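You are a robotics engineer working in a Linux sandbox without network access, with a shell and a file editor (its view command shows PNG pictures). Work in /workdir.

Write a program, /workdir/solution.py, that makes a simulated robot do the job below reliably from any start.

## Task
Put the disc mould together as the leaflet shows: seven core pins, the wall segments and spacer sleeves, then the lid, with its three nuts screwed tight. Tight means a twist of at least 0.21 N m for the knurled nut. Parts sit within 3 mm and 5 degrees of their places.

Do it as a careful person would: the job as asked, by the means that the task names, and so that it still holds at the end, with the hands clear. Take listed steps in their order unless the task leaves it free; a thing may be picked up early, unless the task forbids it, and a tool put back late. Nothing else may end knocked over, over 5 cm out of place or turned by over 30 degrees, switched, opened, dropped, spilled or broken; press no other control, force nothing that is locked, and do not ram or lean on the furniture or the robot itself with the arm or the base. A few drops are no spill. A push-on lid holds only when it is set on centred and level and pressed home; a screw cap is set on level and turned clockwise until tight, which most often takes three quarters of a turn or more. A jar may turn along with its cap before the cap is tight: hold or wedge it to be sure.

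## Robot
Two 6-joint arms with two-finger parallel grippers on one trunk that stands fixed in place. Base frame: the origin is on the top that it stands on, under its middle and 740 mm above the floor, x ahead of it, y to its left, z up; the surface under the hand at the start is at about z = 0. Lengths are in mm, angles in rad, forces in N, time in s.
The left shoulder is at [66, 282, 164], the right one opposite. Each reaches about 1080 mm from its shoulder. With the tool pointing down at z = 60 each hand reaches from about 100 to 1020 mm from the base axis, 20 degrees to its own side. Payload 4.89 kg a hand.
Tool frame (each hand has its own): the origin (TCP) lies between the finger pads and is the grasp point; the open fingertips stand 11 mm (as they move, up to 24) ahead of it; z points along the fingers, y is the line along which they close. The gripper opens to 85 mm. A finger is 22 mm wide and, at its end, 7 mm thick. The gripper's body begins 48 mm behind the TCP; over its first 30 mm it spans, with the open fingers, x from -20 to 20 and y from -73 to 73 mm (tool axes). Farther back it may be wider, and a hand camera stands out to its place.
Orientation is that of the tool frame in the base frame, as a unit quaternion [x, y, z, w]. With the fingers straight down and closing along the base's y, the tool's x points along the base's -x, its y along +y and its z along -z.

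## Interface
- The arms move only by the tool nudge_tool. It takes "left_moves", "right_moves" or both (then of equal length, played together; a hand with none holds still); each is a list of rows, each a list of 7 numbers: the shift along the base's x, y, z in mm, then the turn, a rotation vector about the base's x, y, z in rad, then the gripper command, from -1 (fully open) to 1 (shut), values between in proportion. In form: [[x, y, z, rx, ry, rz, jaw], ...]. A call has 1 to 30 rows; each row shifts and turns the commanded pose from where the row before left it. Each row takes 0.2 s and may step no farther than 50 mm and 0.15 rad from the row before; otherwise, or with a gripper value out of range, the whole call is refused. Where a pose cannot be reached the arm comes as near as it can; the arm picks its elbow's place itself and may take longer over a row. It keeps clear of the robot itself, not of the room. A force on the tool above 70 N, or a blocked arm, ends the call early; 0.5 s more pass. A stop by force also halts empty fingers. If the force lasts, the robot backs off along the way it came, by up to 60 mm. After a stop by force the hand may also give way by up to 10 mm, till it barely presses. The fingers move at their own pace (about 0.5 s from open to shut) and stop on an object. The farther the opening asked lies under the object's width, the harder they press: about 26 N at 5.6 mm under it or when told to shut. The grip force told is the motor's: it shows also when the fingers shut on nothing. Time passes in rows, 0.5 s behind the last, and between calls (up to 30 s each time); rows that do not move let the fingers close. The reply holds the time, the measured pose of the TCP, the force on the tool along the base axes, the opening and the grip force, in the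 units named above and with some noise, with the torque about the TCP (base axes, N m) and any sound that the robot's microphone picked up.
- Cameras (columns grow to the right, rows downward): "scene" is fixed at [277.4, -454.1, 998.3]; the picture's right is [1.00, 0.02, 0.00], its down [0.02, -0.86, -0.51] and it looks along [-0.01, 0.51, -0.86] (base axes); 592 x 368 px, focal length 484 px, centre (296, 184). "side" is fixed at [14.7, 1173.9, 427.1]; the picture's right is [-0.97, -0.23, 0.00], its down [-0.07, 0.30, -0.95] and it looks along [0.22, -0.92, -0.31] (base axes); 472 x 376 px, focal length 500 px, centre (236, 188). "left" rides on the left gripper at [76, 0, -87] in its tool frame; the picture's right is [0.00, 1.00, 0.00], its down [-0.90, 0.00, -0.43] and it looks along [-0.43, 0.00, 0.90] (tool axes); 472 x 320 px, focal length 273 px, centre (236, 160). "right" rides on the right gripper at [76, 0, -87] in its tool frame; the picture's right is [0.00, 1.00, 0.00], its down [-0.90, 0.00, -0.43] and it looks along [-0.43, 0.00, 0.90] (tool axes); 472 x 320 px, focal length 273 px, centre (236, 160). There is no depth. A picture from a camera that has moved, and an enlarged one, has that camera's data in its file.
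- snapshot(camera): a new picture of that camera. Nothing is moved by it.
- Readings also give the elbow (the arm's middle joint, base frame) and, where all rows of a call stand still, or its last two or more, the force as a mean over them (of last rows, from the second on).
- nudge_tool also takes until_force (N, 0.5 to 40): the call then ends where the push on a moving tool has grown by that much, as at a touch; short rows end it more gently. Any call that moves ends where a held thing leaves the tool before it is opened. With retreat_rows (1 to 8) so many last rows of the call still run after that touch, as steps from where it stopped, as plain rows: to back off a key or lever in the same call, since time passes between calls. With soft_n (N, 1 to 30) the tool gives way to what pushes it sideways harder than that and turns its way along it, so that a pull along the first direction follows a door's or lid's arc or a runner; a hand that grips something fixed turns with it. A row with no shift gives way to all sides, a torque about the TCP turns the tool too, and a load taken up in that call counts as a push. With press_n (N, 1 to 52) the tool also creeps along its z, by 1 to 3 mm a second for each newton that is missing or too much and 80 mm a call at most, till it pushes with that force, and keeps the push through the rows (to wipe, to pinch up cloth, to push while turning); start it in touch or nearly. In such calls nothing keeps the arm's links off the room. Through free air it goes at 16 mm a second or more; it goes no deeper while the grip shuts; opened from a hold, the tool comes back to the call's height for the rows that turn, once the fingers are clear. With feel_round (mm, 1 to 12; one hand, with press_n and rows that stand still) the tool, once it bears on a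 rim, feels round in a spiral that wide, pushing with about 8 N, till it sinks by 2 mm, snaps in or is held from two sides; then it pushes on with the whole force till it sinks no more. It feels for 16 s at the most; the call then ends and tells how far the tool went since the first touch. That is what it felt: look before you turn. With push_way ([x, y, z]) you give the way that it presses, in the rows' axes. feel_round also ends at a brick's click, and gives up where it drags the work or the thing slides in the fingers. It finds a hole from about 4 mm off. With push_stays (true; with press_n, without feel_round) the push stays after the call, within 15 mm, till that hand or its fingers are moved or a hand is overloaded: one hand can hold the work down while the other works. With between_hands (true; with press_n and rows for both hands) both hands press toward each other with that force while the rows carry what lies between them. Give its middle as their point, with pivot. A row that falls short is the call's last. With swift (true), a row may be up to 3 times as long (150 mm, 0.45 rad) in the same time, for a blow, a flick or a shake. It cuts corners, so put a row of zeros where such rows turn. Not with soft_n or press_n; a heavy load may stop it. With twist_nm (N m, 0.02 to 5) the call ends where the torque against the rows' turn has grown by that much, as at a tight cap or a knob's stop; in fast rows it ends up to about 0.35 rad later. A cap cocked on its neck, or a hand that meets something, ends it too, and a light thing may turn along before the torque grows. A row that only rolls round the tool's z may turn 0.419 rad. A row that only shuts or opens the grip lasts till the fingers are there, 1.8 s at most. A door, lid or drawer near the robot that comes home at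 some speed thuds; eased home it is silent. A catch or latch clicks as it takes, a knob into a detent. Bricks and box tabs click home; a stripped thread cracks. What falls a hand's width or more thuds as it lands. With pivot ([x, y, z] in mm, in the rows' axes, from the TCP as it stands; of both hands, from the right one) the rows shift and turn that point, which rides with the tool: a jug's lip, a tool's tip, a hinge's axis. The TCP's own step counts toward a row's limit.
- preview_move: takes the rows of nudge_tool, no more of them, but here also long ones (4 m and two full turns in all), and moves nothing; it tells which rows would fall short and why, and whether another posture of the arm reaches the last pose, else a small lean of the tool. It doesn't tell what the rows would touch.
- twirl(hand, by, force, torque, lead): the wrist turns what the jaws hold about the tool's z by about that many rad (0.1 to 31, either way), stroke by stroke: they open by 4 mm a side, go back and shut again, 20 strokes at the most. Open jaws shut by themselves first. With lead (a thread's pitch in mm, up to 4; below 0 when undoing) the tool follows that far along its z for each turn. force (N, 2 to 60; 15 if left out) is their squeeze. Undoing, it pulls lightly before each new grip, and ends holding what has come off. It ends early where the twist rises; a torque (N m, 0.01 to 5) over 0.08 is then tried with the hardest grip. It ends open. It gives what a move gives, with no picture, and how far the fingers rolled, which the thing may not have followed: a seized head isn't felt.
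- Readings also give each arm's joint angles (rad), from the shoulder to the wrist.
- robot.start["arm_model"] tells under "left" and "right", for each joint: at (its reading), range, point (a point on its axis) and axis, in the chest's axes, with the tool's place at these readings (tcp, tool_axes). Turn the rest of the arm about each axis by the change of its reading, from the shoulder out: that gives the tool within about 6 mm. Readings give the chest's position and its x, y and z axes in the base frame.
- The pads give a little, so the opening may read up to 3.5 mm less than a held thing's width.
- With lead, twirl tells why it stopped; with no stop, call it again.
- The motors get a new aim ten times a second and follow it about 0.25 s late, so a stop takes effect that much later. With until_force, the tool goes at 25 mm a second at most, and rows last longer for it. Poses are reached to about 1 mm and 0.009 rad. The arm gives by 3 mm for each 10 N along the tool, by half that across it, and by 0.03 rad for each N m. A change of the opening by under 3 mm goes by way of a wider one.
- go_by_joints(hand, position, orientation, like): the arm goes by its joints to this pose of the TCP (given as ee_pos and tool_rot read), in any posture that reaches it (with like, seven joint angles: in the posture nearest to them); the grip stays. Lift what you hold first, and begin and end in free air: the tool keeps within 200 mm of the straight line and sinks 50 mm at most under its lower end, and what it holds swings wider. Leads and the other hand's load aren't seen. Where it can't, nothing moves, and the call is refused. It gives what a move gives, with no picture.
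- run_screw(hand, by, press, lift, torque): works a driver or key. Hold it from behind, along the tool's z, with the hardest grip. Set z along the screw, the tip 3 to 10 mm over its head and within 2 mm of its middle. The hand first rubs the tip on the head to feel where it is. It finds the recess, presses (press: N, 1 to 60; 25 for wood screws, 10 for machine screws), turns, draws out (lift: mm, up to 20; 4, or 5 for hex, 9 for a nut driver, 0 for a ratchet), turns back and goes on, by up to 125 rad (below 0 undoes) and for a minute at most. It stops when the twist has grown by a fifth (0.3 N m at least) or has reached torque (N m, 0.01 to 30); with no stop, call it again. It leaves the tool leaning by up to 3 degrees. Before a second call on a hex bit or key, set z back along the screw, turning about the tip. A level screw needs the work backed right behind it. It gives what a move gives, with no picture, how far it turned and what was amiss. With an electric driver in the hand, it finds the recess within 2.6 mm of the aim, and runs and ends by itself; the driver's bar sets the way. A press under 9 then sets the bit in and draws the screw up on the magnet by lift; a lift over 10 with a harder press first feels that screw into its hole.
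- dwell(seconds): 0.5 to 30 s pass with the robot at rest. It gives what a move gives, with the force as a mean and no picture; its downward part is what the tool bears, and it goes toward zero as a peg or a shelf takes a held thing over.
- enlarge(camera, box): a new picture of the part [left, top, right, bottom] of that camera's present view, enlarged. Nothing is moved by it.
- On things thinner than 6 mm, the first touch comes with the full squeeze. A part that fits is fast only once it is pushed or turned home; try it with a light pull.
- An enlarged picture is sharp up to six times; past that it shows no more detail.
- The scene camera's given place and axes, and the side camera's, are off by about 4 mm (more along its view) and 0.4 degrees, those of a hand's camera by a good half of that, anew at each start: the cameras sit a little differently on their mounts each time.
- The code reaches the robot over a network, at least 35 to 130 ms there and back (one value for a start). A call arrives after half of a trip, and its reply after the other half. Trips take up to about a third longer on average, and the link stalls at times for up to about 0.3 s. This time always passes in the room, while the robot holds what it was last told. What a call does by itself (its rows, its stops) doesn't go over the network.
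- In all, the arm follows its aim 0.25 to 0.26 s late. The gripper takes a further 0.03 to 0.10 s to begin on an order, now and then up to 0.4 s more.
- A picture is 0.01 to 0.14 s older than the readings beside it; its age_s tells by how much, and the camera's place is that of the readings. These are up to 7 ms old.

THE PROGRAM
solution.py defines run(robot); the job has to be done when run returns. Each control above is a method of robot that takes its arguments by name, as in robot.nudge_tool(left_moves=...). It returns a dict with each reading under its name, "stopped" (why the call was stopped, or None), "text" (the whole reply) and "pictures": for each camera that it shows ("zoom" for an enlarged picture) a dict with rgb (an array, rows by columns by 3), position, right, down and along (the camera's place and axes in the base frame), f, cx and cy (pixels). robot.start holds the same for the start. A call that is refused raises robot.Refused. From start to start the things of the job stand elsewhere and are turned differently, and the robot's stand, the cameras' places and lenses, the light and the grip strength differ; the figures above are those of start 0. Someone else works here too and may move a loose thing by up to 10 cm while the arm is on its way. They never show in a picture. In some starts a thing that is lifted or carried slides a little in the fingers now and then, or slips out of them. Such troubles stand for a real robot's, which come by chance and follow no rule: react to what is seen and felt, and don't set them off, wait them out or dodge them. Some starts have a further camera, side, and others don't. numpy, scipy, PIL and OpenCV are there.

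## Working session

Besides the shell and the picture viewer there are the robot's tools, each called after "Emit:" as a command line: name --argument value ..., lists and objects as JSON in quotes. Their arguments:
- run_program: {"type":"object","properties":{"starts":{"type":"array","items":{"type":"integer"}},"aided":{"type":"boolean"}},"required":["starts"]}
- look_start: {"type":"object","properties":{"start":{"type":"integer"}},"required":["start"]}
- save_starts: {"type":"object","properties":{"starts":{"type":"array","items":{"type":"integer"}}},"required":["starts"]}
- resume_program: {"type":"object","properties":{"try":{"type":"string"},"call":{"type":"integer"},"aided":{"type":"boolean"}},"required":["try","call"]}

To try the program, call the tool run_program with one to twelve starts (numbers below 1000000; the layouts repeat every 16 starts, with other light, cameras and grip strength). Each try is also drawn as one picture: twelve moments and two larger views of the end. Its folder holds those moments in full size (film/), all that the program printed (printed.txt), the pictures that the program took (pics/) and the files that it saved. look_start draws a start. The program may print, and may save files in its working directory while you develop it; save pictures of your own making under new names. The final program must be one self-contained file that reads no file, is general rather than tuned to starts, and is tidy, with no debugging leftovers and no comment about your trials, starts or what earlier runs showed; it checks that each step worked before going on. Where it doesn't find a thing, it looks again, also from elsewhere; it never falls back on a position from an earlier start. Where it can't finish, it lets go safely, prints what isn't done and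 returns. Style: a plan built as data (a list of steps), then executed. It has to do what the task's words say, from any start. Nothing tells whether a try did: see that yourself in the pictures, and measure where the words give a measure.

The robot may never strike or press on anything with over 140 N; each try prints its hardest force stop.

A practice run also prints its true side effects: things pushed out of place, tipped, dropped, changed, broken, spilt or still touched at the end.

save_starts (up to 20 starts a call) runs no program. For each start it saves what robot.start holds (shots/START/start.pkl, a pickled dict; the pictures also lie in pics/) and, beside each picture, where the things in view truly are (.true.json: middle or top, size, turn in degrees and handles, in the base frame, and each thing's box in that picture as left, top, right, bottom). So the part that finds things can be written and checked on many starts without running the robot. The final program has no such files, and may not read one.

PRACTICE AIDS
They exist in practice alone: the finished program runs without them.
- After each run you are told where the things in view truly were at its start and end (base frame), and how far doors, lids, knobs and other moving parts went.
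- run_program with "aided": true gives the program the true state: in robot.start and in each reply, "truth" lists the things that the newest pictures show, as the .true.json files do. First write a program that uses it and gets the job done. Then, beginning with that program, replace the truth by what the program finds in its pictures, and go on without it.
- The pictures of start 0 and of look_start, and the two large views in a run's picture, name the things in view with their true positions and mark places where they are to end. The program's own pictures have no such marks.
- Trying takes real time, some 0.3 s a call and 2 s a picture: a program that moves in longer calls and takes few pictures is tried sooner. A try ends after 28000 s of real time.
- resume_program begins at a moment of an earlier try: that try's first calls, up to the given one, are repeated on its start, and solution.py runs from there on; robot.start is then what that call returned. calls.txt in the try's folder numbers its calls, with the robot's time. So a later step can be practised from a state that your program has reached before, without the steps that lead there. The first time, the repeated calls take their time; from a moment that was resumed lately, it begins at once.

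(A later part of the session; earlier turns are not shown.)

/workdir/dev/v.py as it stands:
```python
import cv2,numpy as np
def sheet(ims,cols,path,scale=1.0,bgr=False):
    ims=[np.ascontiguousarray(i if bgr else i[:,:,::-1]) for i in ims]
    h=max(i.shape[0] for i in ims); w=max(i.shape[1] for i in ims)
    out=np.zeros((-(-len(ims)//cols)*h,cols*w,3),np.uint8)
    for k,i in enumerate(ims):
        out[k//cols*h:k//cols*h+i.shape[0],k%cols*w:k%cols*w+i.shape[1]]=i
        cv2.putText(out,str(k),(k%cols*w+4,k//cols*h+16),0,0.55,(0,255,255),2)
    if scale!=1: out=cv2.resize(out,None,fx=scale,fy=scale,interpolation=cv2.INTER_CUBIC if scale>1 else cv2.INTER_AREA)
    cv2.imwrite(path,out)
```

Emit:
run_program --starts '[0]' --aided true

```text
start 0: the program ran to its end; ended at 350 s after 271 calls; force stops 0; side effects: none; picture: runs/006_start0/film.png
truly, at the start (base frame, mm): core pin middle [255.0, 14.0, 32.0], turned 90.0 degrees; core pin middle [255.0, -24.0, 32.0], turned 90.0 degrees; core pin middle [255.0, -62.0, 32.0], turned 90.0 degrees; core pin middle [255.0, -100.0, 32.0], turned 90.0 degrees; core pin middle [255.0, -138.0, 32.0], turned 90.0 degrees; core pin middle [255.0, -176.0, 32.0], turned 90.0 degrees; core pin middle [255.0, -214.0, 32.0], turned 90.0 degrees; wall segment middle [380.0, -49.0, 18.0], turned 139.0 degrees; spacer sleeve middle [193.0, -12.0, 18.0], turned 31.0 degrees; wall segment middle [108.0, -125.0, 18.0], turned 63.0 degrees; spacer sleeve middle [401.0, -186.0, 18.0], turned -110.0 degrees; wall segment middle [555.0, -137.0, 18.0], turned 136.0 degrees; spacer sleeve middle [519.0, 103.0, 18.0], turned -46.0 degrees; mould lid middle [409.0, 453.0, 19.0], turned 92.0 degrees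; knurled nut middle [233.0, 99.0, 8.0], turned 102.0 degrees; knurled nut middle [214.0, 301.0, 8.0], turned -180.0 degrees
truly, at the end (base frame, mm): core pin middle [380.0, 200.0, 31.0], turned 90.0 degrees; core pin middle [380.0, 238.0, 31.0], turned 89.0 degrees; core pin middle [347.0, 219.0, 31.0], turned 79.0 degrees; core pin middle [347.0, 181.0, 31.0], turned 89.0 degrees; core pin middle [380.0, 162.0, 31.0], turned 90.0 degrees; core pin middle [413.0, 181.0, 31.0], turned 89.0 degrees; core pin middle [413.0, 219.0, 31.0], turned 90.0 degrees; wall segment middle [444.0, 200.0, 32.0], turned -91.0 degrees; spacer sleeve middle [241.0, 131.0, 9.0], turned 56.0 degrees; spacer sleeve middle [323.0, 103.0, 32.0], turned -109.0 degrees; wall segment middle [518.0, -246.0, 18.0], turned 169.0 degrees; spacer sleeve middle [493.0, 199.0, 32.0], turned -46.0 degrees; mould lid middle [371.0, 216.0, 69.0], turned 30.0 degrees; knurled nut middle [227.0, 107.0, 8.0], turned 103.0 degrees; knurled nut middle [214.0, 301.0, 8.0], turned -180.0 degrees; knurled nut middle [358.0, 613.0, 8.0], turned 19.0 degrees
.1, 0.2, -3.0] T [0.06, -0.24, 0.03] w 37.3 25.8 stopped in row 8 (left hand): the force on the tool changed by as much as was asked; the commanded pose now lies on the row's line, as far along as the tool got {}
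grip 317.4 [380.4 199.1  89.4] F [-0.3, 0.3, 0.3] T [0.01, -0.03, -0.03] w 60.3 0.0 None {}
up 319.0 [379.9 199.4 149.1] F [-0.8, 0.1, 0.5] T [0.0, 0.0, 0.02] w 60.3 0.1 None {}
grip 330.4 [233.8  97.4  28.1] F [-1.4, -1.5, 5.9] T [-0.05, 0.06, 0.0] w 23.1 15.5 None {}
up 332.2 [232.6 100.2 147.5] F [-0.2, -0.2, -0.4] T [-0.02, 0.0, -0.02] w 0.0 20.8 None {}
over 334.5 [321.4 100.7 106.4] F [-0.2, 0.0, 0.4] T [0.01, 0.02, 0.02] w 0.0 20.8 None {}
in 340.0 [324.1 103.   98.1] F [-0.3, -0.3, -0.2] T [-0.01, 0.0, -0.01] w 0.0 19.9 stopped in row 5 (left hand): the force on the tool changed by as much as was asked; the commanded pose now lies on the row's line, as far along as the tool got {}
twirl 342.2 [324.1 103.   98.1] F [-0.6, 0.7, -0.1] T [0.0, 0.0, -0.02] w 0.0 20.4 the jaws are shut, and hold nothing {'fingers rolled': 0.0, 'strokes': 0}
time: 342.2
left_ee_pos: [324.1, 103.0, 98.1]
left_tool_rot: [-0.003, 1.0, -0.003, -0.001]
left_contact_force: [-0.6, 0.7, -0.1]
left_mean force: [-0.13, 0.11, 0.01]
left_wrist_torque: [0.0, 0.0, -0.02]
left_width: 0.0
left_finger_force: 20.4
left_joint angles: [0.541, -0.031, 0.0, 2.29, 2.258, 1.566, 0.546]
left_elbow: [45.6, 420.9, 588.9]
right_ee_pos: [402.5, -352.1, 300.2]
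right_tool_rot: [0.001, 1.0, 0.002, -0.001]
right_contact_force: [0.0, -0.3, 0.2]
right_mean force: [-0.16, -0.1, -0.01]
right_wrist_torque: [-0.04, 0.02, 0.0]
right_width: 84.4
right_finger_force: 0.1
right_joint angles: [-0.201, -0.41, 0.0, 2.009, 1.599, 1.567, -0.199]
right_elbow: [-104.6, -376.0, 551.7]
chest position: [-0.1, -0.0, 164.1]
chest axes: [[1.0, 0.0, 0.0], [0.0, 1.0, 0.0], [0.0, 0.0, 1.0]]
fingers rolled: 0.0
strokes: 0
stopped: the jaws are shut, and hold nothing
twirl 344.4 [324.1 103.   98.1] F [0.2, -0.5, 0.0] T [-0.02, 0.0, -0.01] w 0.0 20.5 the jaws are shut, and hold nothing {'fingers rolled': 0.0, 'strokes': 0}
twirl 346.5 [324.1 103.   98.1] F [-0.2, -0.3, -0.2] T [0.0, -0.01, -0.03] w 0.0 20.5 the jaws are shut, and hold nothing {'fingers rolled': 0.0, 'strokes': 0}
twirl 348.7 [324.1 103.   98.1] F [-0.7, 0.7, 1.0] T [0.01, -0.01, 0.01] w 0.0 20.8 the jaws are shut, and hold nothing {'fingers rolled': 0.0, 'strokes': 0}
up 350.4 [323.9 102.7 150.2] F [0.7, -0.4, -0.3] T [-0.03, -0.02, 0.01] w 0.0 20.3 None {}
```

```bash
cd /workdir; sed -e 's/; the commanded pose now.*//' -e 's/the force on the tool changed by as much as was asked/TOUCH/' -e 's/None {}//' -e 's/ (right hand)//' runs/006_start0/printed.txt | head -105 | grep -v '^up.*w 2[34]' | cut -c1-230 | sed -n '1,16p;34,100p'; python3 -c "
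import pickle,sys,numpy as np
sys.path.insert(0,'dev')
from v import *
L=pickle.load(open('runs/006_start0/log.pkl','rb'))
sheet([c['rgb'] for t,h,_,r,c in L][:24],5,'dev/a.png',.8)
"
```

```text
grip 10.1 [255.3  13.5  62.5] F [0.0, -0.2, -0.2] T [0.01, -0.02, 0.0] w 11.8 25.8 
up 11.7 [255.6  15.3 150.1] F [-0.5, 0.1, -1.1] T [-0.01, -0.04, -0.02] w 11.8 26.0 
over 14.6 [379.9 199.7  89.3] F [-0.3, -1.0, -0.8] T [-0.01, -0.01, 0.04] w 11.8 25.5 
in 16.8 [380.1 199.9  61.2] F [-0.2, 0.1, 0.0] T [0.0, 0.02, -0.03] w 11.8 25.7 stopped in row 8: TOUCH
grip 18.2 [379.  199.9  61.4] F [-1.1, -0.7, -0.8] T [0.03, -0.01, 0.02] w 23.5 0.0 
grip 30.3 [255.7 -23.2  61.3] F [0.1, 0.4, 0.7] T [0.04, -0.01, -0.02] w 11.9 25.7 
up 31.9 [255.3 -23.4 149.5] F [0.1, -0.3, -0.7] T [-0.03, -0.01, -0.04] w 11.9 25.8 
over 35.1 [380.4 237.8  90.8] F [-0.2, 0.0, -0.6] T [0.01, -0.01, 0.01] w 11.9 25.8 
in 40.3 [381.  238.2  61.1] F [-0.6, 1.0, -0.1] T [0.0, 0.0, 0.0] w 11.9 25.3 stopped in row 8: TOUCH
grip 41.7 [381. 237.  61.] F [-0.4, 0.3, -0.1] T [0.0, -0.01, 0.0] w 23.7 0.1 
grip 52.8 [254.3 -62.2  61.3] F [0.1, 0.8, 0.4] T [0.0, -0.01, 0.0] w 12.0 25.3 
up 54.3 [251.1 -63.  149.9] F [-0.3, 0.4, -0.2] T [-0.01, 0.02, 0.02] w 12.0 25.8 
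over 57.5 [348.7 220.1  90.1] F [-0.8, -0.2, -0.8] T [0.02, -0.03, -0.03] w 12.0 26.2 
in 63.0 [346.7 220.4  79.2] F [-1.0, -1.3, -0.5] T [-0.07, 0.04, 0.01] w 12.0 26.1 stopped in row 5: TOUCH
grip 64.4 [346.6 221.2  78.5] F [0.5, 0.4, -0.8] T [-0.01, 0.01, 0.01] w 23.6 0.2 
grip 72.6 [255.  -99.2  62.3] F [0.6, 0.2, -0.2] T [0.06, 0.02, 0.01] w 12.1 25.4 
in 142.0 [412.7 218.8  60.3] F [-1.4, -0.5, 0.0] T [0.0, 0.04, 0.02] w 12.1 26.2 stopped in row 8: TOUCH
grip 143.3 [413.8 219.   60.3] F [-0.5, 0.2, 0.4] T [0.02, -0.01, -0.04] w 23.6 0.1 
yaws -27 104
grip 154.6 [383.1 -75.3  41.2] F [-0.3, -0.1, 0.9] T [0.01, -0.14, -0.03] w 15.5 25.8 
up 156.3 [382.7 -75.5 150.2] F [0.6, -0.5, -1.0] T [-0.03, -0.01, -0.01] w 15.5 25.7 
over 162.4 [462.4 219.8  75.4] F [0.2, 0.8, -2.4] T [0.06, -0.03, -0.03] w 15.5 25.7 
in 168.3 [460.2 219.8  55. ] F [1.0, -0.8, -2.3] T [0.04, 0.02, 0.0] w 15.5 25.5 stopped in row 6: TOUCH
grip 169.7 [459.8 219.9  55.1] F [0.5, 0.1, -0.1] T [-0.02, 0.04, -0.03] w 24.0 0.2 
yaws -30 -16
grip 182.9 [ 558.  -163.5   42.4] F [0.4, 0.2, 0.2] T [0.02, -0.05, 0.0] w 15.5 25.5 
up 184.7 [ 557.4 -164.   148.3] F [-0.2, 0.0, -0.1] T [-0.03, 0.01, -0.04] w 0.0 19.9 
None 185.5 [ 557.1 -163.8  148.6] F [0.6, -0.2, -0.2] T [0.01, -0.03, -0.02] w 0.0 20.3 stopped in row 1: the held thing left the tool; the commanded pose is now the measured one {}
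over 190.4 [358.5 120.9  72.8] F [-0.5, 0.1, 0.1] T [0.0, 0.02, 0.01] w 0.0 20.2 
in 196.0 [356.6 120.4  49.4] F [-0.7, 0.8, 0.8] T [0.02, -0.03, -0.01] w 0.0 20.1 
grip 197.4 [356.9 120.3  50. ] F [-0.4, 0.2, 1.4] T [0.07, -0.06, -0.01] w 23.9 0.0 
yaws 77 44
grip 209.7 [  83.6 -135.5   43.4] F [-0.3, 0.4, 0.7] T [-0.03, -0.06, -0.03] w 15.6 26.1 
up 211.5 [  83.3 -135.5  149.5] F [-0.1, -0.1, -2.0] T [-0.01, 0.07, 0.01] w 15.6 25.8 
over 216.5 [324.1 259.2  72.8] F [-0.7, 0.5, -1.9] T [0.02, 0.05, 0.04] w 15.6 25.7 
in 221.5 [322.3 259.5  57.2] F [0.6, -0.5, -2.6] T [0.01, 0.06, -0.02] w 15.6 25.8 stopped in row 6: TOUCH
grip 222.9 [322.3 259.5  57.1] F [0.1, 0.7, 0.3] T [-0.01, -0.02, 0.0] w 23.9 0.1 
grip 234.1 [518.2 103.1  41.9] F [0.4, 0.8, 2.5] T [0.0, -0.02, 0.01] w 19.9 25.4 
up 235.9 [517.8 103.3 148.5] F [-0.4, 0.4, -0.8] T [-0.04, 0.04, 0.03] w 19.9 25.8 
over 238.2 [493.3 200.5 122.1] F [0.1, -0.1, -0.6] T [0.02, -0.01, -0.03] w 19.9 26.1 
in 244.9 [493.2 199.6  55.9] F [0.5, 1.7, -0.1] T [0.06, 0.0, -0.03] w 19.9 26.2 stopped in row 15: TOUCH
grip 246.3 [493.4 198.5  55.7] F [0.0, 0.0, -0.5] T [0.01, 0.01, 0.02] w 30.0 0.1 
up 248.1 [494.4 198.1 150.4] F [0.1, -0.3, 1.0] T [0.0, -0.02, 0.02] w 30.0 0.1 
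grip 255.8 [192.4 -13.2  42.8] F [0.0, -0.7, 0.6] T [0.02, 0.01, 0.0] w 20.0 26.3 
up 257.6 [192.1 -12.5 149.3] F [0.3, 0.3, -1.1] T [0.0, 0.02, 0.0] w 20.0 25.5 
over 260.3 [279.6 198.4 150.1] F [0.1, 1.0, -1.3] T [0.0, 0.02, 0.01] w 20.0 26.3 
in 264.5 [279.6 198.4 150.1] F [-0.1, 0.2, -1.2] T [0.0, 0.02, -0.02] w 20.0 25.6 
grip 265.9 [279.6 198.3 150.1] F [0.0, 0.0, -0.2] T [-0.01, 0.03, 0.0] w 29.9 0.0 None {'heard': 'thud'}
up 267.3 [279.6 198.4 150.1] F [-0.1, -0.3, 1.0] T [-0.04, -0.01, 0.0] w 29.9 0.0 
grip 278.2 [ 400.4 -186.5   42.7] F [0.0, 1.0, 0.5] T [0.01, -0.03, 0.02] w 19.6 26.0 
up 280.0 [ 399.3 -185.3  150.3] F [-0.5, 0.4, -0.5] T [-0.01, 0.01, 0.02] w 19.6 25.4 
over 283.2 [324.5 101.5 121.5] F [0.2, -0.3, -0.5] T [-0.01, -0.03, -0.02] w 19.6 25.5 
in 288.9 [323.  102.5  56.4] F [-0.4, 0.0, -0.5] T [-0.01, -0.02, 0.01] w 19.6 26.0 stopped in row 15: TOUCH
grip 290.3 [323.  102.5  56.4] F [0.1, -0.4, 1.0] T [0.03, 0.0, -0.01] w 29.9 0.0 
up 292.0 [321.6 101.1 149.3] F [-0.7, 0.6, 0.0] T [-0.01, -0.03, 0.01] w 29.9 0.1 
grip 306.6 [427.6 453.3  39.5] F [-1.0, -1.9, 1.5] T [0.47, 0.03, 0.06] w 37.3 26.4 
up 308.4 [428.4 454.  149.2] F [0.5, -0.3, -5.1] T [0.0, 0.02, 0.04] w 37.3 25.5 
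over 311.8 [379.1 199.8 117. ] F [0.0, -0.1, -4.5] T [-0.02, -0.04, -0.05] w 37.3 25.8 
in 316.0 [380.4 199.1  89.5] F [-0.1, 0.2, -3.0] T [0.06, -0.24, 0.03] w 37.3 25.8 stopped in row 8 (left hand): TOUCH
grip 317.4 [380.4 199.1  89.4] F [-0.3, 0.3, 0.3] T [0.01, -0.03, -0.03] w 60.3 0.0 
up 319.0 [379.9 199.4 149.1] F [-0.8, 0.1, 0.5] T [0.0, 0.0, 0.02] w 60.3 0.1 
grip 330.4 [233.8  97.4  28.1] F [-1.4, -1.5, 5.9] T [-0.05, 0.06, 0.0] w 23.1 15.5 
up 332.2 [232.6 100.2 147.5] F [-0.2, -0.2, -0.4] T [-0.02, 0.0, -0.02] w 0.0 20.8 
over 334.5 [321.4 100.7 106.4] F [-0.2, 0.0, 0.4] T [0.01, 0.02, 0.02] w 0.0 20.8 
in 340.0 [324.1 103.   98.1] F [-0.3, -0.3, -0.2] T [-0.01, 0.0, -0.01] w 0.0 19.9 stopped in row 5 (left hand): TOUCH
twirl 342.2 [324.1 103.   98.1] F [-0.6, 0.7, -0.1] T [0.0, 0.0, -0.02] w 0.0 20.4 the jaws are shut, and hold nothing {'fingers rolled': 0.0, 'strokes': 0}
time: 342.2
left_ee_pos: [324.1, 103.0, 98.1]
left_tool_rot: [-0.003, 1.0, -0.003, -0.001]
left_contact_force: [-0.6, 0.7, -0.1]
left_mean force: [-0.13, 0.11, 0.01]
left_wrist_torque: [0.0, 0.0, -0.02]
left_width: 0.0
left_finger_force: 20.4
left_joint angles: [0.541, -0.031, 0.0, 2.29, 2.258, 1.566, 0.546]
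left_elbow: [45.6, 420.9, 588.9]
right_ee_pos: [402.5, -352.1, 300.2]
right_tool_rot: [0.001, 1.0, 0.002, -0.001]
```

View /workdir/dev/a.png

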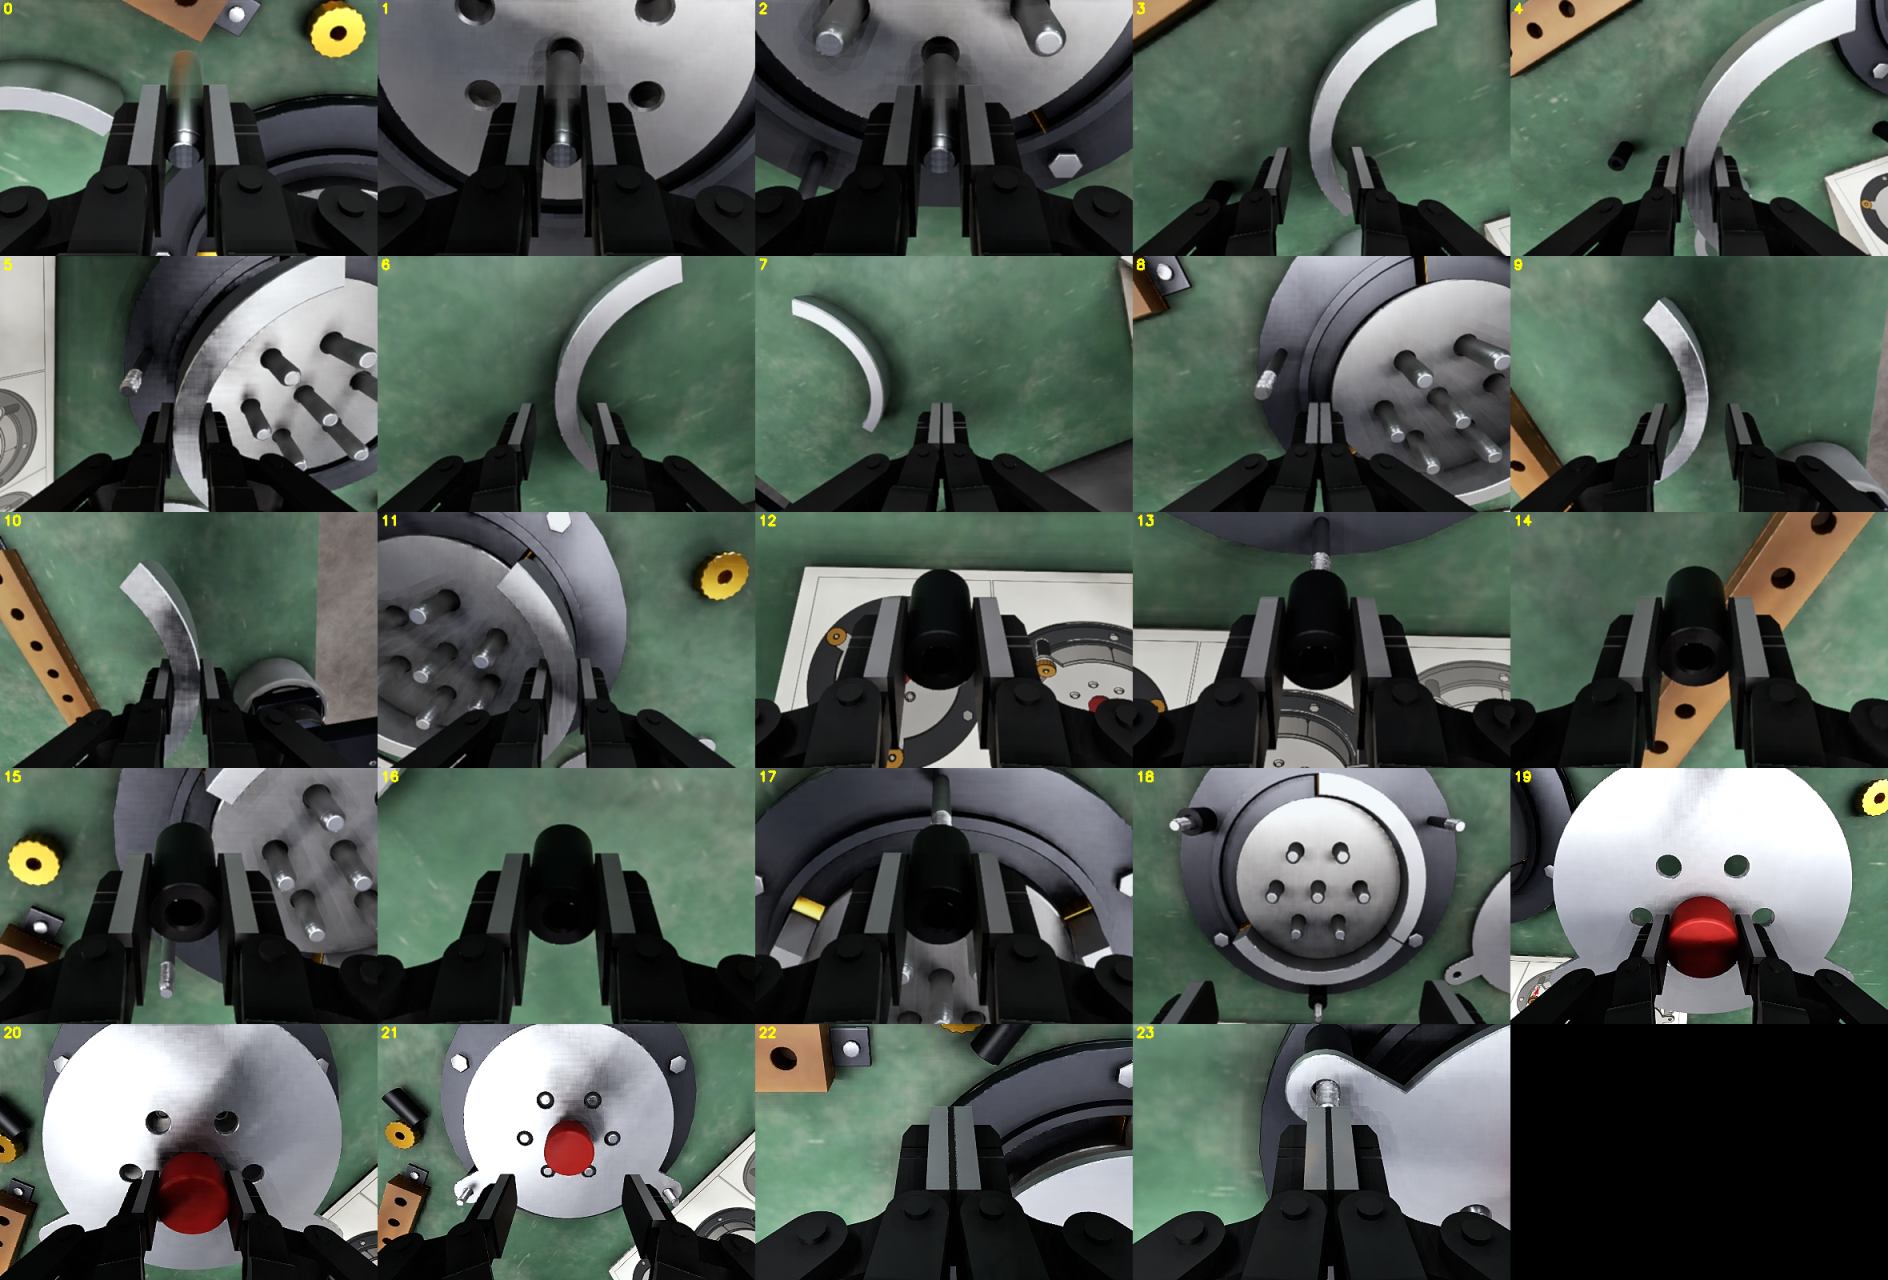

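```bash
cd /workdir
cat > solution.py <<'EOF'
import numpy as np, time, pickle
from scipy.spatial.transform import Rotation as Rot
np.set_printoptions(precision=1, suppress=True, linewidth=200)
def run(robot):
    t0=time.time()
    S = {'r': robot.start}
    cmd = {h: (np.array(robot.start[h+'_ee_pos']), Rot.from_quat(robot.start[h+'_tool_rot'])) for h in ('left','right')}
    def rep(tag, hand, r):
        e = np.array(r[hand+'_ee_pos'])-cmd[hand][0]
        a = (Rot.from_quat(r[hand+'_tool_rot'])*cmd[hand][1].inv()).as_rotvec()*1000
        print(tag, r['time'], 'err', e, a, r['stopped'] or '')
    def go(hand, pos, R=None, jaw=-1, still=0, step=45, quiet=False):
        p0,R0 = cmd[hand]
        R = R0 if R is None else R
        d = np.array(pos)-p0
        rv = (R*R0.inv()).as_rotvec()
        n = int(max(np.linalg.norm(d)/step, np.linalg.norm(rv)/0.14))+1
        r = robot.nudge_tool(**{hand+'_moves': [list(map(float,list(d/n)+list(rv/n)+[jaw]))]*n+[[0,0,0,0,0,0,jaw]]*still})
        cmd[hand]=(np.array(pos,float),R); S['r']=r
        if not quiet: rep('move %s'%np.round(d,1),hand,r)
        return r
    D = Rot.from_quat([0,1,0,0])
    def Y(a): return Rot.from_rotvec([0,0,np.radians(a)])*D
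    h='left'
    go(h,[350,620,350],Y(30)); go(h,[60,820,350],Y(90)); r=go(h,[-280,630,350],Y(150)); print(r['left_joint angles'],r['left_elbow'])
    robot.snapshot(camera='scene');robot.snapshot(camera='left')
    h='right'
    go(h,[380,-400,330]); go(h,[380,150,200],Y(30))
    for k in range(4): go(h,cmd[h][0])
    for k in range(8): go(h,cmd[h][0]+[0.4,0,0])
    for k in range(8): go(h,cmd[h][0]+[-0.4,0,0])
    for k in range(8): go(h,cmd[h][0]+[0,0,-5])
    for k in range(3):
        go(h,[300,100,180],quiet=True); go(h,[380,150,180]); go(h,[380,150,150],step=5)
        go(h,[440,100,180],quiet=True); go(h,[380,150,180]); go(h,[380,150,150],step=5)
    print('real',t0,time.time())
EOF
```

```text
(no output)
```

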